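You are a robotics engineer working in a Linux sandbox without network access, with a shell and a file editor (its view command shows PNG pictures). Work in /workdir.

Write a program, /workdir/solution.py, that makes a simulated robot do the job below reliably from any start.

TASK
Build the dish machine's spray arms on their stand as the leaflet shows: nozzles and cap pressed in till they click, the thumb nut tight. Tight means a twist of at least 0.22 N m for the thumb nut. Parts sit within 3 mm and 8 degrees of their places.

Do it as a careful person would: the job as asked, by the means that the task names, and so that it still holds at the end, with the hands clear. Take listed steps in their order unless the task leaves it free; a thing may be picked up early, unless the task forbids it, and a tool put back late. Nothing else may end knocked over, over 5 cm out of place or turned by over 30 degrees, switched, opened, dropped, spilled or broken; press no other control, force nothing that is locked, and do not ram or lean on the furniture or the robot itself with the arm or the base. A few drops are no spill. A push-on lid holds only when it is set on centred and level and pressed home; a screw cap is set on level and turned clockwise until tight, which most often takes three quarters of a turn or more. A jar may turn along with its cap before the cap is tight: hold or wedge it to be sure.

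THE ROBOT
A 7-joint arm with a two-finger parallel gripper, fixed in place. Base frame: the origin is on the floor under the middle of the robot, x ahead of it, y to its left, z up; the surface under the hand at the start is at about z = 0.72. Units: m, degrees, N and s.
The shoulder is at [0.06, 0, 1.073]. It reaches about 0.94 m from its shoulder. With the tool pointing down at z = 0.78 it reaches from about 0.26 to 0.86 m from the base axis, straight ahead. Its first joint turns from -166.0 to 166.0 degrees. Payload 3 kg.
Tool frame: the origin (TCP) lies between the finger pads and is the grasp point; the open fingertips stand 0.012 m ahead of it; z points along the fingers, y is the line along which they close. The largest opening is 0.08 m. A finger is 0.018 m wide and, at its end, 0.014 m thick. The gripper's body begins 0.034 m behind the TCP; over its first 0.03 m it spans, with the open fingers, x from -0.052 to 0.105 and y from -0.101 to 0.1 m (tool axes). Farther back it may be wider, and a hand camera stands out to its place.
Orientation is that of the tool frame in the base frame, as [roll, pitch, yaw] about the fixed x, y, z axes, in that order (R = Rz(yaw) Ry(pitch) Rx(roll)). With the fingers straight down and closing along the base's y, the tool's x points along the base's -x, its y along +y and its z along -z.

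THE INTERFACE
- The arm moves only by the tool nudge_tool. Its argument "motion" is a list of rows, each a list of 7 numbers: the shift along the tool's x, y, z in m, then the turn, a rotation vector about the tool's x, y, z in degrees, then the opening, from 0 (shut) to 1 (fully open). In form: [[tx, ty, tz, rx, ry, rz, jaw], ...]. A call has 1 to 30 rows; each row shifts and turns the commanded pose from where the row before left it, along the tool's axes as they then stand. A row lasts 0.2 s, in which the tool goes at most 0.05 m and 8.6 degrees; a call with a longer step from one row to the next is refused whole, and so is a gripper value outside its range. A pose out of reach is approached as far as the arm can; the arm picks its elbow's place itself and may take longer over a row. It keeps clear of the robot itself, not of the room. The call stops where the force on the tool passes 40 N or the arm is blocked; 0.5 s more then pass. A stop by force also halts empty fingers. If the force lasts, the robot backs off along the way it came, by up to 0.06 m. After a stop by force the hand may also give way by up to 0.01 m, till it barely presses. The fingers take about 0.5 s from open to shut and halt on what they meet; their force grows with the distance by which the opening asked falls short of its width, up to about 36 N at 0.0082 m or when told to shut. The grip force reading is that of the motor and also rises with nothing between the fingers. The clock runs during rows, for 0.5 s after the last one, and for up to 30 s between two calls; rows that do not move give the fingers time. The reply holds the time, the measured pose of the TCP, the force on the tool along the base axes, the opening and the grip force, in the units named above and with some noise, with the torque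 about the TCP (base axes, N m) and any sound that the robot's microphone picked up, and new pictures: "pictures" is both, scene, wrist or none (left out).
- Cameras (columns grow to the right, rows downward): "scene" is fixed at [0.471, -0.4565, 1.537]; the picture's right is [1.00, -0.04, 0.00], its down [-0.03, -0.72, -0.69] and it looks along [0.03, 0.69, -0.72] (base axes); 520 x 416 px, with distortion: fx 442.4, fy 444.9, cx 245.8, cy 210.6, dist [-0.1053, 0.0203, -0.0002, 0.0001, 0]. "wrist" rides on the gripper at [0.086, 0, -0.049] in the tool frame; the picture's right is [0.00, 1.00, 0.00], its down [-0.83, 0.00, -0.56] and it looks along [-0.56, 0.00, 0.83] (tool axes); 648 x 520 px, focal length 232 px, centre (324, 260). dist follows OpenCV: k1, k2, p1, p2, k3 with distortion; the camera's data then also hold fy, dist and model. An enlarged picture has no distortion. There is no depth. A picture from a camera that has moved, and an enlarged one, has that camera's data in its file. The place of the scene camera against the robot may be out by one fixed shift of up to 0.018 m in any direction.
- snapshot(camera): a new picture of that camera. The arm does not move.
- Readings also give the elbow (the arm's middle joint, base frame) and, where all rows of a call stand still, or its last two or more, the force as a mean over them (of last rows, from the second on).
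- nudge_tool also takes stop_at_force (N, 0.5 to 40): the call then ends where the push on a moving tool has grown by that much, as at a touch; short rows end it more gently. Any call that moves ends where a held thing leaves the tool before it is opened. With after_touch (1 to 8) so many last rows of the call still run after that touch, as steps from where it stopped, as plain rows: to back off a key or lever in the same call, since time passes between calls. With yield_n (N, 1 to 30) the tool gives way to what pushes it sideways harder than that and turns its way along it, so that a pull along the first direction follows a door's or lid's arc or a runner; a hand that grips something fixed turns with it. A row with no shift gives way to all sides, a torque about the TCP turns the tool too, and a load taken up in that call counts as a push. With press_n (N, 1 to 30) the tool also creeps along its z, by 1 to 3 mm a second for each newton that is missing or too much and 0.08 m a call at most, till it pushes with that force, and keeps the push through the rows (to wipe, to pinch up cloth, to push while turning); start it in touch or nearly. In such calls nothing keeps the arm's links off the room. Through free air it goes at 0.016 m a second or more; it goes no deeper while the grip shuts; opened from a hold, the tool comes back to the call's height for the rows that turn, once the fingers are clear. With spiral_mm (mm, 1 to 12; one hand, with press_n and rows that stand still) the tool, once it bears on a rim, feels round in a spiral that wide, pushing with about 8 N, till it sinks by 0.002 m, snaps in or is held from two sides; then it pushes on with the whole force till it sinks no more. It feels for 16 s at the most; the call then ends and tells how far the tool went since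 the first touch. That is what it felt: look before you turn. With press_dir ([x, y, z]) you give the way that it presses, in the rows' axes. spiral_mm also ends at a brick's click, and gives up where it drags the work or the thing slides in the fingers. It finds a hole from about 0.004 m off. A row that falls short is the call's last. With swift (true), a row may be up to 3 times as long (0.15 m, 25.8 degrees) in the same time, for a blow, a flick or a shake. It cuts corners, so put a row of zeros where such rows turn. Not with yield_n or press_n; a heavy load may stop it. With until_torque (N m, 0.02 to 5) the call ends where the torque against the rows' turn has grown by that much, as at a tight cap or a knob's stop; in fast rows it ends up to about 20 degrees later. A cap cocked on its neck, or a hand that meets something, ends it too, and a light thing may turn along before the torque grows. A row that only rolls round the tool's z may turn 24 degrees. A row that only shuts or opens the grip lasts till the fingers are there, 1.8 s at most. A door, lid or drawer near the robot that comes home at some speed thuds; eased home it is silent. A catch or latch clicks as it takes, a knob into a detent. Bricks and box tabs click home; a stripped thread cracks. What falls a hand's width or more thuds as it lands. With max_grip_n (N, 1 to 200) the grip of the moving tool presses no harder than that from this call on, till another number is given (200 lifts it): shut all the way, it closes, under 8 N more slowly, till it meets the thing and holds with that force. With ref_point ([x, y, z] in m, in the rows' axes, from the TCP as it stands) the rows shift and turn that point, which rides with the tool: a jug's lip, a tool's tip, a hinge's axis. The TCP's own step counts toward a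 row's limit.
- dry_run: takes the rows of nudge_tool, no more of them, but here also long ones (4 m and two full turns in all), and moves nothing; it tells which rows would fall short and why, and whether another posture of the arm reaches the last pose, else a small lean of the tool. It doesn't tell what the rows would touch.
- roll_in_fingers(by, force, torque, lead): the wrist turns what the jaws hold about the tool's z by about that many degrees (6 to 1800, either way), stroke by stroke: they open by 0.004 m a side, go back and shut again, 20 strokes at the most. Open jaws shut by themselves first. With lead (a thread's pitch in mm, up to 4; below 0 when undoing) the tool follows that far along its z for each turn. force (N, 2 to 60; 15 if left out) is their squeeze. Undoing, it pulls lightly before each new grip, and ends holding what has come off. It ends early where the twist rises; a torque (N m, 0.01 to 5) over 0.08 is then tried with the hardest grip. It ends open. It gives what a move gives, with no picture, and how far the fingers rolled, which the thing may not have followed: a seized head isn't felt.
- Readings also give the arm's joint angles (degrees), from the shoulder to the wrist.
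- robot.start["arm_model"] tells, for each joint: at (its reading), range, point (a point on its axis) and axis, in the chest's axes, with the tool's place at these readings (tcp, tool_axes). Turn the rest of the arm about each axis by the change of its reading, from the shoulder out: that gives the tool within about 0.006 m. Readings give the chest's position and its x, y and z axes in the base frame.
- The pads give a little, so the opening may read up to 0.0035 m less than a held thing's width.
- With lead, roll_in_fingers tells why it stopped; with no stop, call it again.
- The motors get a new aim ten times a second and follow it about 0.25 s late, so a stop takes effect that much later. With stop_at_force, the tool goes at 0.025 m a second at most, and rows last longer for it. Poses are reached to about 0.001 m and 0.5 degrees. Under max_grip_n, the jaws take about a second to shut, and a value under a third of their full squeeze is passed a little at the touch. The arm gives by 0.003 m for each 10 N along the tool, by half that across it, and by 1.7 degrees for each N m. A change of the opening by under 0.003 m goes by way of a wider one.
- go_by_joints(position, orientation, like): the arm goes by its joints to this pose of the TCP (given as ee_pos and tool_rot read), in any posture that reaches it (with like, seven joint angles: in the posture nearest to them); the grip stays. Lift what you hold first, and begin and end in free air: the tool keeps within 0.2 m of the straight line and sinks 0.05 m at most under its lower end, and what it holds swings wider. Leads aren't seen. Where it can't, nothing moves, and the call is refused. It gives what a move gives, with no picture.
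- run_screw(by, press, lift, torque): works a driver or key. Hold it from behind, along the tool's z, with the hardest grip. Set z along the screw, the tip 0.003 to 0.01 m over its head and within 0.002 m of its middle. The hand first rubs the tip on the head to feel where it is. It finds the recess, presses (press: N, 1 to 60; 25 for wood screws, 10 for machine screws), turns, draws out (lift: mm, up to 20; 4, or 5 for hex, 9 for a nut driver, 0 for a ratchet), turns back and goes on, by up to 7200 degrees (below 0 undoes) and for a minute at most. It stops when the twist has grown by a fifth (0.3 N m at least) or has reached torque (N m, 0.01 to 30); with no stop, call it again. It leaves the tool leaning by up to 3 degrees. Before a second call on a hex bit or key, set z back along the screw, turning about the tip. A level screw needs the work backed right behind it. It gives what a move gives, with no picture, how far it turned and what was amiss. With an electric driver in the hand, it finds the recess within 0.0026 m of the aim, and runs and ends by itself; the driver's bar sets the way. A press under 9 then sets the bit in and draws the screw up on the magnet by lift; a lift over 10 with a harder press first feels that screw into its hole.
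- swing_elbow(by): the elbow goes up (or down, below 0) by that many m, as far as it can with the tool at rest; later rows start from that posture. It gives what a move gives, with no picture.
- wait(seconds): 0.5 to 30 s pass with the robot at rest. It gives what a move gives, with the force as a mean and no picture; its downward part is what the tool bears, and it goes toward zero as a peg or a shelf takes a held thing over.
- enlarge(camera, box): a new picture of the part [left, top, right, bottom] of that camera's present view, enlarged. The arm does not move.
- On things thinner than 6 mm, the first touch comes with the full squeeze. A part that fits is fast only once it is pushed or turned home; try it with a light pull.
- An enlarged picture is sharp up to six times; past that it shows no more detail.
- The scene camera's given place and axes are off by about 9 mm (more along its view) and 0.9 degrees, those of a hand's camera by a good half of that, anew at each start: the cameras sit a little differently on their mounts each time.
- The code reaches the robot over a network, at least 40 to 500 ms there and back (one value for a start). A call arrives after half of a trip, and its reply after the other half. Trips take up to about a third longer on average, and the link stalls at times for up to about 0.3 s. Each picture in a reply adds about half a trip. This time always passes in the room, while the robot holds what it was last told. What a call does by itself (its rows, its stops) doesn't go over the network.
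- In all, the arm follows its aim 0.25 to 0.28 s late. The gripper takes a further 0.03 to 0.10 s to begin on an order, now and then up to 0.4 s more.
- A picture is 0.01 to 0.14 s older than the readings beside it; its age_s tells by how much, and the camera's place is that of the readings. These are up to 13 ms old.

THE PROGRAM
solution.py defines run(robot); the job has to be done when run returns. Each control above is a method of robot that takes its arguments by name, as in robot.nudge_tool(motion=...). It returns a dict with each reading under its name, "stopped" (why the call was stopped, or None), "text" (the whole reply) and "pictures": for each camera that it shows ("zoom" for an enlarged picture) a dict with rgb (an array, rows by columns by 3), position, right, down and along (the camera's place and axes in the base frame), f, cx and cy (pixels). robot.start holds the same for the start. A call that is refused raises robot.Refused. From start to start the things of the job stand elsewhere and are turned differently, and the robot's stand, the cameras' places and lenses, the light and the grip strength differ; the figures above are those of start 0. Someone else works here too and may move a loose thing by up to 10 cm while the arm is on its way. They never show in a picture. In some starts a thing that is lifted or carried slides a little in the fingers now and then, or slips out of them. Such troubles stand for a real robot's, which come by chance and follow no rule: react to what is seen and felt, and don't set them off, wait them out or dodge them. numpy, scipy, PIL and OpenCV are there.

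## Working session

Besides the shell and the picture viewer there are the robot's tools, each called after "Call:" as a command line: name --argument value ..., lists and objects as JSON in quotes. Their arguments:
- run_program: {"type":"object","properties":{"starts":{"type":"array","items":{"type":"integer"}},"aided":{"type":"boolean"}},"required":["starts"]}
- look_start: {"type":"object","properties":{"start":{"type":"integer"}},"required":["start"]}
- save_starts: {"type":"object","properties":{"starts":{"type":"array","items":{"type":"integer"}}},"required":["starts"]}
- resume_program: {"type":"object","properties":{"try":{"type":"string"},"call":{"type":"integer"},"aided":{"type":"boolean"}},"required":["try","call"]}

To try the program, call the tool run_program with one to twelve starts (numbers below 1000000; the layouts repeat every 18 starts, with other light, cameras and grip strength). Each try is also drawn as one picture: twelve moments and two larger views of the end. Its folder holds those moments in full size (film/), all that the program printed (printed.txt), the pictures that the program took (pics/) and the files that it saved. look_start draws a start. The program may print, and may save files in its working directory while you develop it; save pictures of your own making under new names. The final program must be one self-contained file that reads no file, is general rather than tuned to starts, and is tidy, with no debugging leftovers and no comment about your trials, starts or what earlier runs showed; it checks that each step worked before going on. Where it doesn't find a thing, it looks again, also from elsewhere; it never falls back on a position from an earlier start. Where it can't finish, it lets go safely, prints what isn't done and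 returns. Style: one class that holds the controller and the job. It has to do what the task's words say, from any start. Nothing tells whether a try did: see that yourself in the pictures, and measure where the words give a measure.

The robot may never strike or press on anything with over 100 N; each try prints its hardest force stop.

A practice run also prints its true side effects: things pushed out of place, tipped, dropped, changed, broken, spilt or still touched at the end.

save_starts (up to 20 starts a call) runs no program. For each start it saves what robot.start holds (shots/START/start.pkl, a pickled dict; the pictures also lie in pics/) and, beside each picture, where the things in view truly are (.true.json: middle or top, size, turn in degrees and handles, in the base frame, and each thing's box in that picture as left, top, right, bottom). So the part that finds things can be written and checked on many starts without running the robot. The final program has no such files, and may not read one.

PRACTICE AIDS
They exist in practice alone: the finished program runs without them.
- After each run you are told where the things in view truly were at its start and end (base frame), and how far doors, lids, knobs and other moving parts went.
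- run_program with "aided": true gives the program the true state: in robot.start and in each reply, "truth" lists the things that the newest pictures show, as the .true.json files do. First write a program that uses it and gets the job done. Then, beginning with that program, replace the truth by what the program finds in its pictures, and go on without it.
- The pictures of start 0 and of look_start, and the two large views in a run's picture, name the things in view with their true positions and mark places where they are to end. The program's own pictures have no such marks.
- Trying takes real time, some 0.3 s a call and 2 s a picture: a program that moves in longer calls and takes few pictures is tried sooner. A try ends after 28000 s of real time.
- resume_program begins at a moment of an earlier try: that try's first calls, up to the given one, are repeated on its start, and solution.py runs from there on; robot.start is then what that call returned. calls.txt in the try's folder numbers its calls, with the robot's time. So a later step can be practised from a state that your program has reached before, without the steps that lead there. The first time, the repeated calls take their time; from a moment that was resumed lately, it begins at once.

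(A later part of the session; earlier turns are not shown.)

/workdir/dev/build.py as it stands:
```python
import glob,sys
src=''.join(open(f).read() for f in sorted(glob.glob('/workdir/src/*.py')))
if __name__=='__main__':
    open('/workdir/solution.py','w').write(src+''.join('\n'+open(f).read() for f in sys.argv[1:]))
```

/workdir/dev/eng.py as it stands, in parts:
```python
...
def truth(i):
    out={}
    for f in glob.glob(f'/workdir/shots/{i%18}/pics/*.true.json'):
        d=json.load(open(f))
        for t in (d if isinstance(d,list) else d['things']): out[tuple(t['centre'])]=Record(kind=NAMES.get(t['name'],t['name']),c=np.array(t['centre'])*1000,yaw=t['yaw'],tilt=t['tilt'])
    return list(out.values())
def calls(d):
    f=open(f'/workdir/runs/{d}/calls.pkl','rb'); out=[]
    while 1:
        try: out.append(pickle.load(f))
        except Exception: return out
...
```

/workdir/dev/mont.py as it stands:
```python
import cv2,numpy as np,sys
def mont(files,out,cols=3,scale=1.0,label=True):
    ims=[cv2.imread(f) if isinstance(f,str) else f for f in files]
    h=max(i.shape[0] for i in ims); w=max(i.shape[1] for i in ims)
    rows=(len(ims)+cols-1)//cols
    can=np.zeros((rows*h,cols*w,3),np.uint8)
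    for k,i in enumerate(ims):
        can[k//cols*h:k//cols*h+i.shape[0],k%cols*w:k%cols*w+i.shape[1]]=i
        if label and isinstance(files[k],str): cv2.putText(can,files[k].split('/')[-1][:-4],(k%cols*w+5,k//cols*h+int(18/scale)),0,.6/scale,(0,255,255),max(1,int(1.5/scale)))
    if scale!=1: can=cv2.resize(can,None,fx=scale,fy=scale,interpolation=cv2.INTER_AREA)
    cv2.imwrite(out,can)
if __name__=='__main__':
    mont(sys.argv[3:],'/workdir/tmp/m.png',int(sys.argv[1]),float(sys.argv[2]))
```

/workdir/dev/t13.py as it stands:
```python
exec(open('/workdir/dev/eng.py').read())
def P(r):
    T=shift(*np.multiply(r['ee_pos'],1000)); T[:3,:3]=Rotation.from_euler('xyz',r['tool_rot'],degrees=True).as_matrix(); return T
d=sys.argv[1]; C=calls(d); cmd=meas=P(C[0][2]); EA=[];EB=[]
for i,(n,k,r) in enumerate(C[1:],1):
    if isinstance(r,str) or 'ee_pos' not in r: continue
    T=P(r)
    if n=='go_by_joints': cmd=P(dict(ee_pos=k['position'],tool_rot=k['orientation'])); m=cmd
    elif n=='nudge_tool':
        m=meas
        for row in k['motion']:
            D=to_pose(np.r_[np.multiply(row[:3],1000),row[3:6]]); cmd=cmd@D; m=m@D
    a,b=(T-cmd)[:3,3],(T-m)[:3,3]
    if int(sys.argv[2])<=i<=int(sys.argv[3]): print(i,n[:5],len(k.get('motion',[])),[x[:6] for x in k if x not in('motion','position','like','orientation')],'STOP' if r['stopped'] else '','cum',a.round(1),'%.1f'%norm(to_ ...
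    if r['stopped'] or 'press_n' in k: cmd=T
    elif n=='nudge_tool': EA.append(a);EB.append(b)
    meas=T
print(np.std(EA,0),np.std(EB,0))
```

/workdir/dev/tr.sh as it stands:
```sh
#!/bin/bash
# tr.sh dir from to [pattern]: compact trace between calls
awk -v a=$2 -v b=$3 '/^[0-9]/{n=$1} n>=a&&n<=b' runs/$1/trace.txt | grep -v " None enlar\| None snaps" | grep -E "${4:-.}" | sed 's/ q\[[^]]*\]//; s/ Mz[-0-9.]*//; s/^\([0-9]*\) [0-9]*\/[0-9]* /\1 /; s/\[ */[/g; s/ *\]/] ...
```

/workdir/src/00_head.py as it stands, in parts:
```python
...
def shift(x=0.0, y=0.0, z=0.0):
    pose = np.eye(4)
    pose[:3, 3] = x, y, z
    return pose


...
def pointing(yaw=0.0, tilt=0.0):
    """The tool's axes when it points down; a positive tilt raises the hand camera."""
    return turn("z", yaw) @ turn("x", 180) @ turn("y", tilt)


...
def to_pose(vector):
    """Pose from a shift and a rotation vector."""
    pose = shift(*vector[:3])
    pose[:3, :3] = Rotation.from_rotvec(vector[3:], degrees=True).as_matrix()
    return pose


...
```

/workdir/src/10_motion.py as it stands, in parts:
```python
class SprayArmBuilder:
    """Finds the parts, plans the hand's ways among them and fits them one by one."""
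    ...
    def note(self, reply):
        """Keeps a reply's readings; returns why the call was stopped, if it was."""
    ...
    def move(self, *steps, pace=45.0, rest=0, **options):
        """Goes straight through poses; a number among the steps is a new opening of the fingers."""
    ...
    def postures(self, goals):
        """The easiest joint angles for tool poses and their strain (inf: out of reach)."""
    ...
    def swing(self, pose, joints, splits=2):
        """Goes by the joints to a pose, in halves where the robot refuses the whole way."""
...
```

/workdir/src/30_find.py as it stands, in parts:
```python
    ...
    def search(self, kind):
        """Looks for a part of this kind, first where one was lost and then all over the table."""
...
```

```bash
cd /workdir && cat > dev/odd.sh <<'E'
#!/bin/bash
# odd.sh prefix: unusual events of the tries
for d in runs/$1*; do echo "== $d $(grep -E '^[0-9]+ ' $d/trace.txt | tail -1 | tr -s ' ' | cut -d' ' -f1-3) $(grep '# END' $d/trace.txt)"
awk '/^[0-9]/{n=$1} /# STEP/{s=$3} /FAILED|NOT SEATED|LOSE|SET DOWN|PRESS HOME|FIND WORK|NONE|CRASH|REFUSED|snug [0-9]|thud|crack|passed its limit|left the tool|blocked|short|ASIDE|SLID|PUSH/{x=$0; sub(/ p\[.*q\[[^]]*\]/,"",x); gsub(/ +/," ",x); print "s" s, "c" n, substr(x,1,130)}' $d/trace.txt | head -${2:-14}; done
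E
chmod +x dev/odd.sh; dev/odd.sh 017_start31; dev/odd.sh 017_start35;  dev/odd.sh 017_start34 4; grep -h "# held" runs/017_start3[15]/trace.txt | sed 's/\[ */[/g' | tr -s ' ' | sort | cut -c8-; python3 - <<'E'
exec(open('/workdir/dev/eng.py').read())
for s in (29,31,34,35):
    C=calls('017_start%d'%s); print(s,max(r.get('grasp_force',0) for n,k,r in C if not isinstance(r,str)))
for k in ('wash arm','rinse arm'): print(k,[(t.tilt,round(t.c[2])) for i in range(18) for t in truth(i) if t.kind==k])
E
```

```text
== runs/017_start31 556 1323/99 800.8    # END 20 fitted
s8 c182  # insert wash nozzle FAILED False [-6.9 -5.2 26.6] [ 0.5 -0.7 -0.1]
s8 c194  # PRESS HOME
s8 c208  # NOT SEATED wash nozzle
s8 c211  # LOSE wash nozzle [477.1 41. 765.7]
s8 c228  # SET DOWN True
s8 c251  # PRESS HOME
s14 c460  # snug 0.327
== runs/017_start35 546 1418/78 784.2    # END 20 fitted
s4 c112  # insert wash nozzle FAILED False [-0.8 1.8 23.5] [0.2 0.1 0. ]
s10 c221 221 501/62 345.3 nudge let_go<put STOPPED:stopped in row 3: the held thing left the tool; the commanded pose is
s14 c452  # snug 0.267
== runs/017_start34 399 814/169 596.3    # END 14 fitted
s14 c267  # plan thumb nut 2.3s NONE
s14 c267  # LOSE thumb nut [439.1 556.2 720. ]
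s14 c278  # plan thumb nut 1.9s NONE
s14 c278  # LOSE thumb nut [438.9 556. 720. ]
 cap 0.66 d [-0.2 0.2 0. ] [0.5 2.2 -0. ] free 0.66 0.69 [-1.1 -0. 0.8]
 cap 0.71 d [-0.2 -0.5 0. ] [-0.1 0.9 -0. ] free 0.71 0.73 [-0.7 0. 0.5]
 collar 0.69 d [-0.4 0.2 0. ] [0.1 1. 0. ] free 0.69 0.75 [-1.2 0. 0.8]
 collar 0.76 d [-0.2 -0.5 0. ] [-0.1 0.9 0.1] free 0.76 0.80 [-1. -0.1 0.7]
 corner nozzle 0.76 d [-0.4 -0.4 -0. ] [-0.1 0.7 -0.3] free 0.76 0.77 [0.5 0. -0.3]
 corner nozzle 0.76 d [-0.6 0.2 -0. ] [0. 0.6 -0. ] free 0.76 0.78 [0.7 -0. -0.4]
 corner nozzle 0.78 d [-0.5 0.2 -0. ] [0.3 0.6 0.1] free 0.78 0.79 [0.4 -0. -0.2]
 corner nozzle 0.79 d [0. -0.5 -0. ] [0.1 0.9 -0. ] free 0.79 0.79 [0. -0. -0.]
 hub 0.64 d [-0.6 -0. -0. ] [0.1 0.3 0. ] free 0.64 0.65 [0.3 -0. -0.2]
 hub 0.65 d [-0.4 0. -0. ] [-0.4 0.7 0.4] free 0.65 0.65 [0.2 -0. -0.2]
 rinse arm 0.52 d [-1. -0.6 0.1] [4.1 0.5 -0. ] free 0.52 0.63 [0.7 -0.2 -1. ]
 rinse arm 0.54 d [-0.4 -0.1 0. ] [1.5 0. -0. ] free 0.54 0.62 [1.1 -0.2 -0.9]
 rinse arm 0.60 d [-0.3 0. 0. ] [0.6 -0. 0.2] free 0.60 0.61 [-0.2 -0. 0.2]
 rinse nozzle 0.75 d [-0.2 0.1 -0. ] [0.2 0.4 0.2] free 0.75 0.77 [0.8 -0. -0.5]
 rinse nozzle 0.75 d [-0.9 0.2 -0. ] [-0. 1.3 -0. ] free 0.75 0.77 [1.1 0.1 -0.9]
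 rinse nozzle 0.76 d [-0.2 -0.7 -0. ] [0.3 0. -0.2] free 0.76 0.76 [0.5 0.1 -0.4]
 rinse nozzle 0.76 d [-0.5 -0.5 -0. ] [-0. 0.7 -0.1] free 0.76 0.76 [0.6 0.1 -0.5]
 rinse nozzle 0.77 d [0.2 -0.5 -0. ] [-0.5 0.2 -0.1] free 0.77 0.77 [0.3 0. -0.2]
 rinse nozzle 0.78 d [-0.4 -0.6 -0. ] [0.4 0. -0.2] free 0.78 0.78 [0.2 0. -0.2]
 rinse nozzle 0.78 d [-0.9 0. -0. ] [0.1 0.4 -0. ] free 0.78 0.79 [0.4 0. -0.3]
 rinse nozzle 0.79 d [-0. 0.1 -0. ] [-0.3 -0.2 0. ] free 0.79 0.79 [0.9 -0. -0.5]
 rinse nozzle 0.80 d [-0.2 0.2 1.8] [-0.1 -0.3 3.8] free 0.68 0.80 [-2.4 -0.1 1.8]
 spacer 0.67 d [-0.1 -0.4 0. ] [-0.2 -0.1 0.2] free 0.67 0.74 [-1.5 -0.1 0.8]
 spacer 0.71 d [-0.4 0.1 3.8] [0.2 0.9 0.1] free 0.39 0.71 [-2.2 -0.6 3.8]
 spacer 0.71 d [0. 0. -0.] [0.1 -0. 0.1] free 0.71 0.71 [-0. 0. 0.]
 thrust ring 0.65 d [0.3 -0.6 0. ] [0.6 1.5 0.1] free 0.65 0.71 [-1.2 -0.1 0.9]
 thrust ring 0.66 d [-0.7 0.1 0. ] [0.2 0.9 0.2] free 0.66 0.68 [-0.8 0.1 0.6]
 thumb nut 0.67 d [0.1 0.2 0. ] [-0.4 -0.3 -0.2] free 0.67 0.73 [-0.8 0. 0.4]
 thumb nut 0.74 d [-0.2 -0.5 0.1] [-0.2 -0.4 -0.2] free 0.74 0.75 [-0.7 -0.2 0.5]
 wash arm 0.53 d [0.6 0.4 0.1] [1.1 -0.6 0.7] free 0.53 0.27 [-3.2 -0.2 1.5]
 wash arm 0.55 d [0.4 -0.6 0.1] [-0.6 -0.4 -0.1] free 0.55 0.39 [0.3 0.2 2.1]
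 wash nozzle 0.72 d [-0.5 -0.6 -0. ] [0. -0.2 0. ] free 0.72 0.74 [0.8 0. -0.5]
 wash nozzle 0.72 d [-1.2 -0.1 -0. ] [-0.4 1.2 0.2] free 0.72 0.77 [1.3 0.1 -0.9]
 wash nozzle 0.72 d [0. -0.3 0.1] [-0.2 -0.1 0.1] free 0.72 0.72 [0.2 0. -0.1]
 wash nozzle 0.73 d [0.1 -0.1 -0. ] [0.2 2.9 -0.1] free 0.73 0.75 [0.6 -0. -0.3]
 wash nozzle 0.74 d [-0. -0.1 -0. ] [0.2 0.3 0. ] free 0.74 0.74 [1.4 -0.1 -0.9]
 wash nozzle 0.74 d [-0.1 -0.4 -0. ] [-0.1 -0.1 -0.1] free 0.74 0.75 [0.3 0. -0.1]
 wash nozzle 0.74 d [-1.1 -0.5 -0. ] [-0.5 0.7 0.2] free 0.74 0.79 [1.3 0. -0.8]
 wash nozzle 0.75 d [-0.7 0.2 -0. ] [0. 0.1 -0. ] free 0.75 0.76 [0.6 -0. -0.4]
 wash nozzle 0.76 d [-0.4 -0.5 -0. ] [-0.1 -0.2 -0. ] free 0.76 0.78 [0.7 0. -0.4]
 wash nozzle 0.77 d [-0.3 0.1 -0. ] [-0. 0.9 0. ] free 0.77 0.78 [0.6 0. -0.4]
 wash nozzle 0.77 d [-0.3 0.2 -0. ] [-0.1 -0. -0. ] free 0.77 0.78 [0.4 -0. -0.2]
 wash nozzle 0.77 d [0. -0.6 -0. ] [-0.1 0.8 -0.1] free 0.77 0.77 [0.3 0. -0.2]
 wash nozzle 0.78 d [-0.9 0.1 -0. ] [-0.3 -0. 0. ] free 0.78 0.79 [0.6 -0. -0.4]
 wash nozzle 0.79 d [-0.2 0.2 -0. ] [0.2 0.2 -0.1] free 0.79 0.79 [0.4 -0. -0.2]
 wash nozzle 0.79 d [-0.6 -0.5 -0. ] [-0.6 0.5 -0. ] free 0.79 0.80 [0.7 0.1 -0.5]
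29 23.7
31 44.9
34 32.6
35 27.9
wash arm [(0, 730), (0, 730), (0, 730), (0, 730), (0, 730), (0, 730), (0, 730), (0, 730), (0, 730), (0, 730), (0, 730), (0, 730), (0, 730), (0, 730), (0, 730), (0, 730), (0, 730), (0, 730)]
rinse arm [(3, 733), (0, 736), (0, 736), (5, 734), (0, 736), (4, 733), (12, 733), (14, 735), (0, 736), (4, 732), (0, 728), (18, 735), (5, 733), (13, 735), (6, 734), (0, 736), (0, 736), (0, 736)]
```

```bash
cd /workdir && dev/tr.sh 017_start31 174 212 | cut -c1-150; echo; dev/tr.sh 017_start35 107 118 | cut -c1-190; grep -h "roll<snug\|snug<tighten" runs/017_start35/trace.txt | grep -o "Mz[-0-9.]*" | tr -d Mz| tr '\n' ' '
```

```text
174 262.4 fetch p[244.5 -67.1 744.6] r[179.9 -30. 165.8] F[-0.2 -1. 0.9] w17.2
175 263.6 fetch p[245.1 -66.5 769.9] r[179.9 -30. 165.8] F[0.3 -0.1 0.1] w17.2
176 265.7 go_by travel<line_up p[480.9 42.5 966.6] r[179.8 -30. -135.] F[-0.6 0.6 -0.6] w17.3
177 267.5 travel<line_up p[479.2 41.3 817.8] r[179.9 -29.9 -135.] F[-0.1 -0.5 0.4] w17.3
 # held wash nozzle 0.74 d [-0.1 -0.4 -0.] [-0.1 -0.1 -0.1] free 0.74 0.75 [0.3 0. -0.1]
 # refit measure_base wash arm 0.62 at [477.4 -90. 764.7] d [0.3 0.5 0.] [0. -0. 0.] tilt 0
 # aim [480.1 43.3 790.3] lift 0.3
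180 269.2 insert<put p[478.3 42.7 803.9] r[179.9 -30. -135.] F[0.3 -0.6 0.1] w17.3
181 271.8 insert<put p[476.8 39.9 799.1] r[-179.9 -29.9 -135.] F[-0.1 1.2 16.8] w17.3
182 272.8 insert<put p[473.2 38.1 816.9] r[179.9 -30. -135.] F[0.5 -0.7 -0.1] w17.3
 # insert wash nozzle FAILED False [-6.9 -5.2 26.6] [0.5 -0.7 -0.1]
183 273.7 travel<line_up p[472. 39.7 842.5] r[179.9 -29.9 -135.] F[-1.2 -0.1 -0.5] w17.3
184 274.7 go_by travel<line_up p[480.4 42.3 841.3] r[179.9 -30. -149.9] F[0. -0.4 0.6] w17.3
185 275.8 travel<line_up p[481.9 44.3 817.4] r[179.9 -29.9 -149.8] F[0. 0.6 0.6] w17.3
 # held wash nozzle 0.74 d [-0. -0.1 -0.] [0.2 0.3 0.] free 0.74 0.74 [1.4 -0.1 -0.9]
 # refit measure_base wash arm 0.80 at [477.5 -89.8 764.7] d [0. 0.2 0.] [0. -0. 0.] tilt 0
 # aim [480.7 42.7 790.3] lift 0.3
188 277.6 insert<put p[480.4 42.9 802.8] r[179.9 -29.9 -149.8] F[-1.2 -0.3 -0.5] w17.3
189 280.2 insert<put p[478.1 41.3 799.] r[179.9 -30. -149.8] F[-0.4 1.1 17.8] w16.9
190 297.2 insert<put p[463.7 37.6 797.3] r[-177.2 -28.6 -154.8] F[-0.9 0.5 3.] w17.4
191 298.5 lower<insert p[463.1 37.3 791.2] r[-177.3 -28.6 -154.7] F[0.4 0.3 0.7] w17.4 STOPPED:stopped in row 2: the force on the tool changed by as m
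192 299.2 lower<insert p[463.9 37.3 791.2] r[-177.3 -28.7 -154.7] F[-0.3 1. 2.5] w17.4
 # insert wash nozzle OK False [-16.8 -5.4 0.9] [-0.3 1. 2.5]
193 300.9 let_go<put p[464. 37.4 790.1] r[-177.3 -28.7 -154.7] F[-0.2 -0.1 0.3] w27.5
194 302.1 let_go<put p[465.1 37.3 820.1] r[-177.3 -28.6 -154.7] F[0.4 0.5 -0.1] w27.5
 # PRESS HOME
195 303.0 travel<press_home p[465. 36.8 842.4] r[-177.3 -28.6 -154.7] F[0.2 0.3 0.7] w27.5
196 304.8 go_by travel<press_home p[477.1 39.9 823.1] r[-179.9 0.1 150.] F[-0.1 0.4 -0.4] w27.5
197 305.9 travel<press_home p[477.3 40.1 822.9] r[-179.9 0. 150.1] F[-0.7 1.4 0.] w27.5
198 307.1 press_home<put p[477.7 40. 812.7] r[-179.9 0. 150.1] F[-0.4 -0.2 0.1] w0.3
199 309.3 press_home<put p[478. 40.1 787.1] r[180. 0. 150.1] F[-4.9 0.3 14.2] w0.3
200 310.4 press_home<put p[476.8 40. 812.8] r[-179.8 -0.1 150.1] F[-0.7 0. 0.2] w39.9
 # refit seated wash nozzle 0.09 at [477.3 40.2 777.7] d [0. 0. 0.] [0. -0. -0.] tilt 0
202 311.5 travel<look p[477.6 40. 837.6] r[-179.8 -0.1 150.1] F[0.1 0.4 -0.8] w39.9
203 313.6 go_by travel<look p[492.6 48.6 917.] r[179.9 -0.2 -149.7] F[0.7 0.6 -0.5] w39.9
204 314.9 travel<look p[492.7 48.6 917.] r[179.9 -0.2 -149.9] F[-0.1 0.3 0.1] w39.9
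 # refit seated wash nozzle 0.10 at [477.3 40.2 777.7] d [0. 0. 0.] [0. -0. -0.] tilt 0
206 317.3 go_by travel<look p[492.6 31.1 916.5] r[179.9 -0.1 149.8] F[-0.5 -0.3 -0.2] w39.9
207 318.4 travel<look p[492.6 31.1 916.5] r[179.9 -0.1 149.9] F[-0.3 -0.7 -1.2] w39.9
 # refit seated wash nozzle 0.13 at [477.3 40.2 777.7] d [0. 0. 0.] [0. -0. -0.] tilt 0
 # NOT SEATED wash nozzle
 # plan wash nozzle 0.6s cost 1.5 grip 0.0 risk 0.0 open 14 tilt 0 lift 0 [477.4 40.2 788.2]
209 320.4 go_by travel<fetch p[477.1 39.8 838.2] r[179.9 0. 134.8] F[-1.1 -0.5 -0.8] w39.9
210 321.6 travel<fetch p[477.2 40. 838.3] r[179.9 0. 134.9] F[0. 0.6 -0.1] w39.9
 # refit examine wash nozzle 0.15 at [477.1 41. 777.7] d [0. 0. 0.] [0. 0. -0.] tilt 0
 # LOSE wash nozzle [477.1 41. 765.7]
212 323.5 go_by travel<look p[450.4 55.9 990.6] r[179.9 0.2 149.9] F[-0.6 -1.3 -0.3] w39.9

107 184.5 travel<line_up p[605. 17. 813.7] r[179.9 -0.2 125.6] F[-0.1 -0.2 0.5] w17.9
 # held wash nozzle 0.77 d [-0.3 0.2 -0.] [-0.1 -0. -0.] free 0.77 0.78 [0.4 -0. -0.2]
 # refit measure_base wash arm 0.81 at [601.2 66.1 764.9] d [-0.1 -0.4 -0.] [-0. -0. 0.1] tilt 0
 # aim [605.8 14.6 788.] lift 0.0
110 186.5 insert<put p[605.9 16. 799.] r[179.9 -0.2 125.6] F[0.7 -0.2 0.2] w17.9
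111 189.1 insert<put p[607.8 15.6 796.3] r[179.6 0. 125.6] F[-1.7 -0.6 14.1] w17.8
112 190.3 insert<put p[605. 16.4 811.5] r[-179.9 -0.2 125.6] F[0.2 0.1 0.] w17.8
 # insert wash nozzle FAILED False [-0.8 1.8 23.5] [0.2 0.1 0.]
113 191.6 travel<line_up p[603.6 15.7 812.] r[-179.4 0.1 125.6] F[-0.2 0.2 -0.5] w17.8
 # held wash nozzle 0.73 d [0.1 -0.1 -0.] [0.2 2.9 -0.1] free 0.73 0.75 [0.6 -0. -0.3]
 # refit measure_base wash arm 0.85 at [601. 66.1 764.9] d [-0.2 0. -0.] [0. -0. 0.] tilt 0
 # aim [605.3 15. 788.] lift 0.0
116 193.6 insert<put p[603.4 15.9 797.8] r[-179.6 2.6 125.6] F[0.8 -0.5 -0.2] w17.8
117 196.2 insert<put p[605.1 14.7 787.4] r[-180. 2.8 125.5] F[-1.6 -2. 14.3] w17.8 HEARD:snap
 # insert wash nozzle OK True [-0.2 -0.3 -0.6] [-1.6 -2. 14.3]
118 197.7 let_go<put p[603.6 15. 787.5] r[-179.8 2.8 125.4] F[0.1 -0.4 2.8] w26.5
0.14 0.05 0.02 0.00 0.15 -0.03 0.02 0.07 0.21 0.06 0.15 0.05 0.17 0.07 0.11 0.11 0.27 0.12 0.05 0.06 0.22 0.19 0.06 0.13 0.27 0.07 0.12 0.11 0.49 0.17 0.21 0.17 0.39 0.18 0.11 0.08 0.45 0.30 0.24 0.17 0.50 0.27 0.19 0.21 0.37 0.26 0.22 0.21 0.39 0.18 0.17 0.15 0.35 0.21 0.18 0.14 0.21 0.24 0.14 0.16 0.30 0.22 0.12 0.11 0.13 0.02 0.02 -0.03 -0.03 -0.04 -0.06 -0.10 0.44 0.35 0.25 0.24 0.34 0.32 0.16 0.19 0.29 0.12 0.14 0.19 0.24 0.05 0.13 -0.06 -0.04 0.00 -0.05 -0.12 0.35 0.10 0.26 0.25 0.36 0.24 0.23 0.14 0.38 0.17 0.26 0.15 0.40 0.29 0.30 0.28 0.31 0.18 0.28 0.27 0.26 0.22 0.26 0.08 
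```

```bash
cd /workdir && grep -h "roll<snug" runs/017_start31/trace.txt | grep -o "Mz[-0-9.]*" | tr -d Mz| tr '\n' ' '; echo; grep "roll<tighten" runs/017_start35/trace.txt | awk 'NR%2==1' | cut -c1-175 | tr -s ' ' | tail -4; python3 dev/t13.py 017_start35 104 117 | tr -s ' '; python3 - <<'E'
exec(open('/workdir/dev/eng.py').read())
import re
for d in ('017_start31','017_start34','017_start35'):
    L=open(f'runs/{d}/trace.txt').read().split('\n'); E=[]
    for i,l in enumerate(L):
        if '# aim' in l:
            a=np.array(re.search(r'\[(.*?)\]',l)[1].split(),float); p=np.array(re.search(r' p\[(.*?)\]',L[i+1])[1].split(),float); E.append(round(norm((p-a)[:2]),1))
    print(d,*E)
E
```

```text
0.33 0.39 0.35 0.43 0.46 0.43 0.50 0.56 0.64 0.56 0.55 0.57 
321 714/67 506.3 nudge roll<tighten p[600.7 66.4 842.4] r[-179.9 0.1 126.2] F[-2.5 -1.4 2.4] Mz-0.05 w35.3 q[ 48 28 -39 127 31 35 40]
325 730/67 515.1 nudge roll<tighten p[600.8 66.2 840.6] r[-179.9 0. 126.2] F[0.4 0.5 0.2] Mz-0.05 w35.0 q[ 47 28 -39 127 31 35 40]
329 745/67 523.2 nudge roll<tighten p[601.1 65.9 840.5] r[-179.9 0.1 126.1] F[-2.3 -2.3 2.6] Mz0.06 w34.4 q[ 48 28 -39 127 31 35 40]
333 757/67 530.0 nudge roll<tighten p[601.2 66.2 840.1] r[-180. 0. -25.7] F[ 0.6 -0.1 -0.2] Mz0.00 w34.6 q[ 9 21 -2 128 1 30 -148] STOPPED:stopped in row 2: the torque grew by
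104 nudge 1 [] cum [-0.2 -0.2 -0.4] 0.1 meas [0. 0. 0.1] 0.0
105 nudge 3 [] cum [-0. -0.9 -0.3] 0.1 meas [ 0.2 -0.7 0.1] 0.1
106 go_by 0 [] cum [ 0.4 -0.4 0.6] 0.2 meas [ 0.4 -0.4 0.6] 0.2
107 nudge 5 [] cum [-1. 2.1 -0.3] 0.3 meas [-1.2 2.2 -0.9] 0.1
110 nudge 4 [] cum [ 0.1 1.4 -1. ] 0.2 meas [ 1.2 -0.8 -0.7] 0.2
111 nudge 10 ['press_'] cum [ 2. 1. -3.7] 0.4 meas [ 1.9 -0.4 -2.7] 0.4
112 nudge 2 [] cum [-2.5 0.9 -8.1] 0.5 meas [-2.5 0.9 -8.1] 0.5
113 nudge 3 [] cum [-1.9 1.2 -7.6] 0.6 meas [0.6 0.3 0.5] 0.4
116 nudge 4 [] cum [-1.7 1. -7.8] 0.7 meas [ 0.3 -0.1 -0.2] 0.4
117 nudge 10 ['press_'] cum [ 0. -0.2 -18.2] 0.2 meas [ 1.7 -1.2 -10.4] 0.5
[0.62 0.6 2.24] [0.67 0.64 1.42]
017_start31 0.7 2.0 0.4 0.9 1.0 0.8 1.9 0.7 1.9 0.4 0.8 1.2 1.6 1.1 0.9 0.9 0.7 1.1 0.4 1.6 0.2 2.4
017_start34 0.4 0.1 0.2 0.4 0.3 0.6 0.2 0.9 0.5 0.4 0.1 0.2 0.4 0.3
017_start35 0.2 0.2 0.6 0.9 1.4 2.1 1.7 0.9 0.4 0.9 0.1 0.3 0.7 0.7 1.6 0.4 0.9 0.3 0.1 0.3 0.8
```

```bash
cd /workdir && cat > dev/t14.py <<'E'
exec(open('/workdir/dev/eng.py').read())
def P(r):
    T=shift(*np.multiply(r['ee_pos'],1000)); T[:3,:3]=Rotation.from_euler('xyz',r['tool_rot'],degrees=True).as_matrix(); return T
for d in sys.argv[1:]:
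  C=calls(d); C=[c for c in C[1:] if not isinstance(c[2],str)]
  for i,(n,k,r) in enumerate(C):
    if n=='go_by_joints' and i>60 and i<330:
        cmd=P(dict(ee_pos=k['position'],tool_rot=k['orientation'])); q=np.array(r['joint angles']); out=f"{i+1} q{np.rint(q).astype(int)} e{norm((P(r)-cmd)[:2,3]):.1f}"
        for n2,k2,r2 in C[i+1:i+6]:
            if n2=='go_by_joints' or 'press_n' in k2: break
            if n2=='nudge_tool':
                for row in k2['motion']: cmd=cmd@to_pose(np.r_[np.multiply(row[:3],1000),row[3:6]])
                q2=np.array(r2['joint angles']); out+=f" | {len(k2['motion'])}r dq3 {q2[2]-q[2]:.1f} e{norm((P(r2)-cmd)[:2,3]):.1f}"; q=q2
        print(' '.join(out.split()))
E
python3 dev/t14.py 017_start35 017_start31 | cut -c1-130
```

```text
65 q[ 21 12 -6 157 -32 16 -44] e0.3 | 3r dq3 0.0 e0.5 | 2r dq3 -1.5 e1.8 | 7r dq3 -2.8 e0.8 | 1r dq3 -0.4 e0.7
72 q[ 13 8 1 137 -17 38 -68] e0.6 | 3r dq3 0.0 e0.3 | 7r dq3 -0.1 e0.6 | 24r dq3 -1.7 e1.4
82 q[ -9 15 0 152 0 12 -38] e0.4 | 3r dq3 -0.2 e0.3 | 2r dq3 0.3 e1.5 | 7r dq3 -0.2 e0.1 | 1r dq3 0.0 e0.2
89 q[ 12 8 1 126 0 47 -68] e0.3 | 6r dq3 0.3 e1.2 | 4r dq3 0.8 e0.9
99 q[ 27 8 0 166 -4 6 -34] e0.4 | 3r dq3 1.7 e0.4 | 2r dq3 -1.4 e0.4 | 7r dq3 -1.2 e0.3 | 1r dq3 0.0 e0.3
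106 q[ 3 12 -1 127 1 41 56] e0.5 | 5r dq3 0.2 e2.3 | 4r dq3 0.0 e1.4
122 q[-5 46 0 93 0 41 15] e0.4 | 3r dq3 0.0 e0.2 | 2r dq3 -0.6 e0.9 | 7r dq3 0.0 e0.5 | 1r dq3 0.0 e0.6
129 q[ 17 13 -1 126 0 41 56] e0.3 | 5r dq3 0.0 e1.9 | 4r dq3 -0.1 e1.7
139 q[-15 6 0 170 2 3 95] e0.5 | 3r dq3 -0.2 e0.2 | 2r dq3 0.9 e0.7 | 7r dq3 0.3 e0.5 | 1r dq3 0.0 e0.5
146 q[ -4 22 1 127 -1 31 52] e0.4 | 3r dq3 -0.2 e0.4 | 4r dq3 -0.1 e1.0
156 q[-38 38 -2 109 2 34 16] e0.5 | 3r dq3 -0.1 e0.5 | 2r dq3 0.8 e0.6 | 7r dq3 0.0 e1.2 | 1r dq3 0.0 e1.2
163 q[ 19 14 1 124 0 42 -60] e0.4 | 5r dq3 0.1 e1.1 | 4r dq3 1.0 e0.4
173 q[-42 29 0 124 1 26 -4] e0.6 | 3r dq3 -0.1 e0.2 | 2r dq3 0.5 e1.3 | 7r dq3 0.0 e0.7 | 1r dq3 0.0 e0.7
180 q[ -6 23 0 126 0 31 33] e1.0 | 3r dq3 -0.1 e0.4 | 4r dq3 -0.1 e0.9
190 q[-38 15 -1 152 1 13 7] e0.6 | 3r dq3 0.0 e0.6 | 3r dq3 1.2 e0.9 | 7r dq3 -0.2 e0.7 | 1r dq3 0.0 e0.4
197 q[ 20 12 4 119 -1 49 80] e0.3 | 6r dq3 -3.6 e1.7 | 4r dq3 -0.6 e0.2
207 q[-29 59 -2 68 2 53 18] e1.5 | 3r dq3 0.0 e0.1 | 3r dq3 1.3 e1.3 | 7r dq3 0.0 e0.5 | 1r dq3 0.0 e0.5
214 q[ -8 24 -3 124 2 32 73] e0.5 | 3r dq3 1.5 e1.2 | 4r dq3 -0.4 e0.3
224 q[51 58 0 69 0 52 80] e0.6 | 3r dq3 0.0 e0.5 | 2r dq3 0.0 e0.6 | 7r dq3 0.0 e0.6 | 1r dq3 0.0 e0.4
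231 q[ 8 13 -1 128 0 39 91] e0.3 | 3r dq3 0.0 e0.3 | 3r dq3 -0.2 e0.2
243 q[42 46 0 93 0 41 47] e0.3 | 3r dq3 0.0 e0.0 | 2r dq3 -0.1 e0.6 | 7r dq3 0.0 e0.6 | 1r dq3 0.0 e0.5
250 q[ 2 14 -1 128 1 39 -5] e1.4 | 3r dq3 -0.1 e0.4 | 7r dq3 2.1 e0.7 | 14r dq3 -0.1 e0.8
260 q[ 47 19 0 147 0 14 40] e0.5 | 3r dq3 0.1 e0.2 | 2r dq3 0.6 e0.5 | 7r dq3 -0.3 e0.6 | 1r dq3 0.0 e0.4
267 q[ 8 12 -1 128 0 41 1] e0.6 | 3r dq3 0.0 e0.2 | 5r dq3 0.2 e1.6 | 10r dq3 0.2 e0.4
277 q[ 40 23 1 136 -1 21 18] e0.5 | 3r dq3 0.1 e0.3 | 2r dq3 -0.4 e0.4 | 7r dq3 0.0 e0.4 | 1r dq3 0.0 e0.1
284 q[ 7 14 0 128 0 38 2] e0.5 | 3r dq3 0.1 e0.6 | 5r dq3 -0.2 e0.5 | 11r dq3 0.0 e0.2
294 q[ 5 14 2 128 -1 38 -178] e0.6 | 3r dq3 0.1 e0.4 | 4r dq3 0.0 e0.6 | 10r dq3 -42.2 e0.8 | 1r dq3 0.1 e0.6 | 10r dq3 38.2 e1.3
66 q[-29 -25 -3 165 12 44 49] e0.2 | 6r dq3 -1.5 e0.5 | 2r dq3 3.1 e0.9 | 7r dq3 8.4 e0.9 | 1r dq3 -0.2 e0.8
74 q[-19 -8 -3 155 14 37 55] e0.3 | 3r dq3 0.0 e0.2 | 7r dq3 1.4 e0.4 | 25r dq3 5.0 e0.5
84 q[-26 37 0 110 0 33 -1] e0.8 | 3r dq3 -0.1 e0.6 | 2r dq3 0.0 e1.6 | 7r dq3 -0.1 e1.0 | 1r dq3 0.0 e2.3
91 q[-18 5 -1 149 0 26 41] e0.4 | 4r dq3 0.1 e1.9 | 4r dq3 -0.5 e0.9
101 q[-33 14 0 154 -1 12 -13] e0.3 | 3r dq3 0.0 e0.4 | 3r dq3 2.2 e2.0 | 7r dq3 -0.7 e0.8 | 1r dq3 0.0 e0.8
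108 q[ -6 -12 0 150 0 43 -66] e0.4 | 6r dq3 -0.1 e1.9 | 4r dq3 0.9 e1.0
118 q[-63 22 -1 139 1 19 2] e0.2 | 3r dq3 0.1 e0.4 | 2r dq3 1.3 e0.8 | 7r dq3 -0.2 e0.8 | 1r dq3 0.0 e0.7
125 q[-23 11 0 146 0 23 36] e0.3 | 3r dq3 -0.1 e0.6 | 4r dq3 -0.9 e0.8
135 q[-56 46 0 92 0 42 -22] e0.6 | 3r dq3 0.0 e0.4 | 2r dq3 0.8 e1.0 | 7r dq3 -0.1 e0.6 | 1r dq3 0.0 e0.6
142 q[ -7 2 7 153 -1 25 46] e0.7 | 4r dq3 -1.3 e1.5 | 4r dq3 -0.9 e1.9
152 q[-41 51 0 83 0 46 -37] e0.2 | 3r dq3 -0.1 e0.1 | 2r dq3 0.9 e1.0 | 7r dq3 -0.1 e1.3 | 1r dq3 0.0 e1.3
159 q[-27 13 -1 143 0 24 17] e0.2 | 3r dq3 0.0 e0.1 | 4r dq3 0.1 e0.7
169 q[-22 -22 1 167 2 65 1] e0.4 | 5r dq3 -0.4 e1.0 | 3r dq3 0.6 e0.7 | 7r dq3 -0.7 e0.5 | 1r dq3 0.0 e0.3
176 q[ 5 2 8 131 -16 74 -24] e0.6 | 6r dq3 -1.6 e1.6 | 4r dq3 -0.2 e1.9
184 q[ 10 17 -1 132 -11 60 -12] e0.5 | 3r dq3 0.0 e2.1 | 4r dq3 -0.1 e0.4
196 q[ 7 10 -2 152 1 18 35] e0.4 | 3r dq3 0.0 e0.1 | 2r dq3 0.1 e0.4
203 q[ 6 -4 1 149 0 35 -24] e0.4 | 3r dq3 0.0 e0.4
206 q[ 2 -4 2 150 0 34 34] e0.3 | 3r dq3 0.0 e0.3
209 q[ 3 7 2 153 -1 20 51] e0.5 | 3r dq3 0.0 e0.3
212 q[ 8 -20 0 153 0 47 38] e0.5 | 3r dq3 0.0 e0.5
217 q[ 5 -20 -2 152 -1 47 -41] e0.5 | 3r dq3 0.0 e0.5
222 q[ 4 11 0 164 -1 6 21] e0.4 | 3r dq3 0.0 e0.0 | 2r dq3 0.0 e0.8 | 7r dq3 -0.1 e0.5 | 1r dq3 0.0 e0.4
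230 q[-44 34 -2 119 2 27 73] e0.6 | 3r dq3 0.0 e0.4 | 13r dq3 -0.1 e0.6 | 3r dq3 0.0 e0.0 | 4r dq3 -0.5 e0.5
235 q[-42 64 1 55 -10 111 -11] e0.3 | 3r dq3 -0.2 e1.9 | 2r dq3 0.0 e1.9 | 7r dq3 -0.3 e0.3 | 1r dq3 0.0 e0.1
242 q[ -10 14 4 135 35 62 -152] e0.6 | 4r dq3 0.7 e1.3 | 4r dq3 0.4 e0.8 | 5r dq3 0.0 e0.3
252 q[ -3 -4 9 152 2 31 -190] e0.5 | 4r dq3 -1.1 e1.2 | 2r dq3 -0.5 e1.4
259 q[ -25 31 2 122 -2 27 -161] e0.5 | 3r dq3 0.0 e0.2 | 2r dq3 0.9 e2.2 | 7r dq3 -0.1 e1.5 | 1r dq3 0.0 e1.5
266 q[ -30 15 -2 140 1 26 -152] e0.5 | 3r dq3 0.2 e0.5 | 4r dq3 0.7 e1.2
276 q[ -61 18 0 148 0 15 -120] e0.2 | 3r dq3 -0.1 e0.1 | 2r dq3 -0.4 e1.2 | 7r dq3 0.1 e1.2 | 1r dq3 0.0 e1.1
283 q[ 10 -11 1 149 1 43 -35] e0.4 | 6r dq3 0.0 e1.8 | 4r dq3 0.5 e1.5
292 q[ 26 31 1 120 -1 30 -20] e0.9 | 3r dq3 0.1 e0.9 | 2r dq3 -0.2 e0.8 | 7r dq3 0.0 e0.2 | 1r dq3 0.0 e0.1
299 q[ -8 -3 -4 151 -1 32 -12] e0.5 | 3r dq3 -0.1 e0.5 | 5r dq3 0.0 e1.1 | 14r dq3 3.4 e0.5
309 q[ 43 28 0 127 -5 22 44] e0.3 | 3r dq3 0.1 e0.2 | 2r dq3 -2.1 e1.3 | 7r dq3 -0.2 e0.6 | 1r dq3 0.2 e0.8
316 q[ -4 -4 -1 152 0 32 -5] e0.5 | 3r dq3 -0.1 e0.1 | 3r dq3 -1.4 e0.9
329 q[ 32 -21 1 163 8 40 74] e0.1 | 7r dq3 102.2 e1.2 | 5r dq3 0.2 e119.7
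```

```bash
cd /workdir && cat > dev/x5.py <<'E'
def run(robot):
    b=SprayArmBuilder(robot); R={}
    def err(G): return norm((b.tool-G)[:2,3])
    for x,y,yaw in ((477,40,150),(600,-270,0),(280,-430,-60),(480,-180,60),(750,100,30)):
        G=shift(x,y,960)@pointing(yaw); q=b.postures(G[None])[0][0]
        up=lambda d: shift(0,0,d)@G
        for name in ('fast','ease','ease2','joints','fast+j','slow'):
            b.swing(up(60),q); t=robot.wait(seconds=0.5)['time_s']
            if name.startswith('fast'): b.move(G)
            if name=='ease': b.move(up(25),up(10),up(3),G)
            if name=='ease2': b.move(up(32),up(16),up(8),up(4),up(2),up(.8),G)
            if name=='slow': b.move(G,pace=6)
            if name in('joints','fast+j'): b.swing(G,b.joints)
            e=[err(G)]; r=robot.wait(seconds=0.5); b.note(r); e.append(err(G)); t=r['time_s']-t-.5
            b.note(robot.wait(seconds=1.5)); e.append(err(G))
            b.move(up(-14),pace=3); e.append(err(G)); b.move(up(-18),pace=3); e.append(err(G))
            R.setdefault(name,[]).append(e+[t])
    for k,v in R.items(): print(k,np.mean(v,0).round(1),np.max(v,0).round(1))
E
python3 dev/build.py dev/x5.py
```

```text
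(no output)
```

Call:
run_program --starts '[31,35]' --aided true

```text
start 31: the program ran to its end; ended at 303 s after 215 calls; force stops 0; side effects: spray arms leaflet is still touched; picture: runs/018_start31/film.png
truly, at the start (base frame, m): spindle stand middle [0.478, -0.09, 0.785], turned -90.0 degrees; thrust ring middle [0.601, -0.004, 0.725], turned -131.0 degrees; square hub middle [0.478, 0.287, 0.763], turned 133.0 degrees; long wash arm middle [0.313, -0.097, 0.73], turned -90.0 degrees; square spacer middle [0.579, 0.265, 0.74], turned 48.0 degrees; short rinse arm middle [0.463, 0.376, 0.735], turned -177.0 degrees; bronze collar middle [0.246, 0.125, 0.725], turned -168.0 degrees; thumb nut middle [0.463, 0.119, 0.728], turned -27.0 degrees; spindle cap middle [0.277, 0.39, 0.729], turned 84.0 degrees; wash nozzle middle [0.274, -0.433, 0.732], turned 7.0 degrees; wash nozzle middle [0.401, -0.223, 0.732], turned -153.0 degrees; wash nozzle middle [0.24, -0.065, 0.732], turned -156.0 degrees; wash nozzle middle [0.617, -0.273, 0.732], turned 10.0 degrees; wash nozzle middle [0.443, -0.575, 0.732], turned -112.0 degrees; wash nozzle middle [0.607, -0.469, 0.732], turned 148.0 degrees; corner nozzle middle [0.585, -0.227, 0.732], turned 2.0 degrees
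truly, at the end (base frame, m): spindle stand middle [0.478, -0.09, 0.785], turned -90.0 degrees; thrust ring middle [0.601, -0.004, 0.725], turned -131.0 degrees; square hub middle [0.478, 0.287, 0.763], turned 133.0 degrees; long wash arm middle [0.313, -0.097, 0.73], turned -90.0 degrees; square spacer middle [0.579, 0.265, 0.74], turned 48.0 degrees; short rinse arm middle [0.463, 0.376, 0.735], turned -177.0 degrees; bronze collar middle [0.246, 0.125, 0.725], turned -168.0 degrees; thumb nut middle [0.463, 0.119, 0.728], turned -27.0 degrees; spindle cap middle [0.277, 0.39, 0.729], turned 84.0 degrees; wash nozzle middle [0.274, -0.433, 0.732], turned 7.0 degrees; wash nozzle middle [0.401, -0.223, 0.732], turned -153.0 degrees; wash nozzle middle [0.24, -0.065, 0.732], turned -156.0 degrees; wash nozzle middle [0.617, -0.273, 0.732], turned 10.0 degrees; wash nozzle middle [0.443, -0.575, 0.732], turned -112.0 degrees; wash nozzle middle [0.607, -0.469, 0.732], turned 148.0 degrees; corner nozzle middle [0.585, -0.227, 0.732], turned 2.0 degrees
fast [1.5 1.4 1.4 1.  0.8 1.5] [2.1 1.8 1.8 1.5 1.2 1.7]
ease [0.9 0.9 0.9 1.  0.9 1.9] [1.3 1.3 1.3 1.9 1.7 2. ]
ease2 [0.5 0.6 0.5 0.6 0.7 2.5] [0.7 0.7 0.7 1.  0.9 2.6]
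joints [0.3 0.2 0.2 0.9 0.8 1.5] [0.7 0.4 0.4 1.3 1.4 1.6]
fast+j [0.2 0.2 0.2 0.5 0.8 2.3] [0.4 0.4 0.4 0.9 1.9 2.4]
slow [0.6 0.7 0.7 0.8 0.9 3.3] [1.2 1.5 1.5 1.2 1.7 3.3]

start 35: the program ran to its end; ended at 318 s after 215 calls; force stops 0; side effects: none; picture: runs/018_start35/film.png
truly, at the start (base frame, m): spindle stand middle [0.601, 0.066, 0.785], turned -84.0 degrees; thrust ring middle [0.368, 0.473, 0.725], turned -77.0 degrees; square hub middle [0.56, 0.394, 0.763], turned -148.0 degrees; long wash arm middle [0.408, 0.06, 0.73], turned -90.0 degrees; square spacer middle [0.535, 0.586, 0.732], turned 62.0 degrees; short rinse arm middle [0.567, 0.47, 0.736], turned -5.0 degrees; bronze collar middle [0.361, 0.324, 0.725], turned 109.0 degrees; thumb nut middle [0.442, 0.323, 0.736], turned 112.0 degrees; spindle cap middle [0.675, 0.404, 0.736], turned 81.0 degrees; wash nozzle middle [0.358, 0.157, 0.732], turned -14.0 degrees; wash nozzle middle [0.47, -0.379, 0.732], turned -150.0 degrees; wash nozzle middle [0.469, -0.064, 0.732], turned 160.0 degrees; wash nozzle middle [0.746, -0.058, 0.732], turned -134.0 degrees; wash nozzle middle [0.357, -0.087, 0.732], turned 48.0 degrees; wash nozzle middle [0.547, -0.397, 0.732], turned 98.0 degrees; corner nozzle middle [0.711, -0.387, 0.732], turned -143.0 degrees
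truly, at the end (base frame, m): spindle stand middle [0.601, 0.066, 0.785], turned -84.0 degrees; thrust ring middle [0.368, 0.473, 0.725], turned -77.0 degrees; square hub middle [0.56, 0.394, 0.763], turned -148.0 degrees; long wash arm middle [0.408, 0.06, 0.73], turned -90.0 degrees; square spacer middle [0.535, 0.586, 0.732], turned 62.0 degrees; short rinse arm middle [0.567, 0.47, 0.736], turned -5.0 degrees; bronze collar middle [0.361, 0.324, 0.725], turned 109.0 degrees; thumb nut middle [0.442, 0.323, 0.736], turned 112.0 degrees; spindle cap middle [0.675, 0.404, 0.736], turned 81.0 degrees; wash nozzle middle [0.358, 0.157, 0.732], turned -14.0 degrees; wash nozzle middle [0.47, -0.379, 0.732], turned -150.0 degrees; wash nozzle middle [0.469, -0.064, 0.732], turned 160.0 degrees; wash nozzle middle [0.746, -0.058, 0.732], turned -134.0 degrees; wash nozzle middle [0.357, -0.087, 0.732], turned 48.0 degrees; wash nozzle middle [0.547, -0.397, 0.732], turned 98.0 degrees; corner nozzle middle [0.711, -0.387, 0.732], turned -143.0 degrees
fast [1.  1.  1.  0.4 0.6 1.8] [1.5 1.6 1.6 0.8 1.5 2.4]
ease [0.6 0.6 0.6 0.5 0.7 2. ] [1.2 1.2 1.2 1.3 1.1 2.1]
ease2 [0.6 0.7 0.7 0.5 0.5 2.6] [0.9 0.9 0.9 0.9 1.  2.7]
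joints [0.4 0.2 0.2 0.6 0.5 1.7] [0.6 0.4 0.4 1.  1.  1.8]
fast+j [0.4 0.4 0.4 0.6 0.3 2.6] [0.5 0.5 0.5 0.9 0.6 2.7]
slow [0.7 0.7 0.7 0.5 0.5 3.5] [1.1 1.1 1.1 0.9 0.8 3.5]
```

```bash
cd /workdir && d=runs/017_start35; python3 dev/mont.py 3 0.9 $d/*held_thrust* $d/*held_collar* $d/*held_spacer* $d/*held_thumb* $d/*held_cap* $d/*held_rinsearm*
```

```text
(no output)
```

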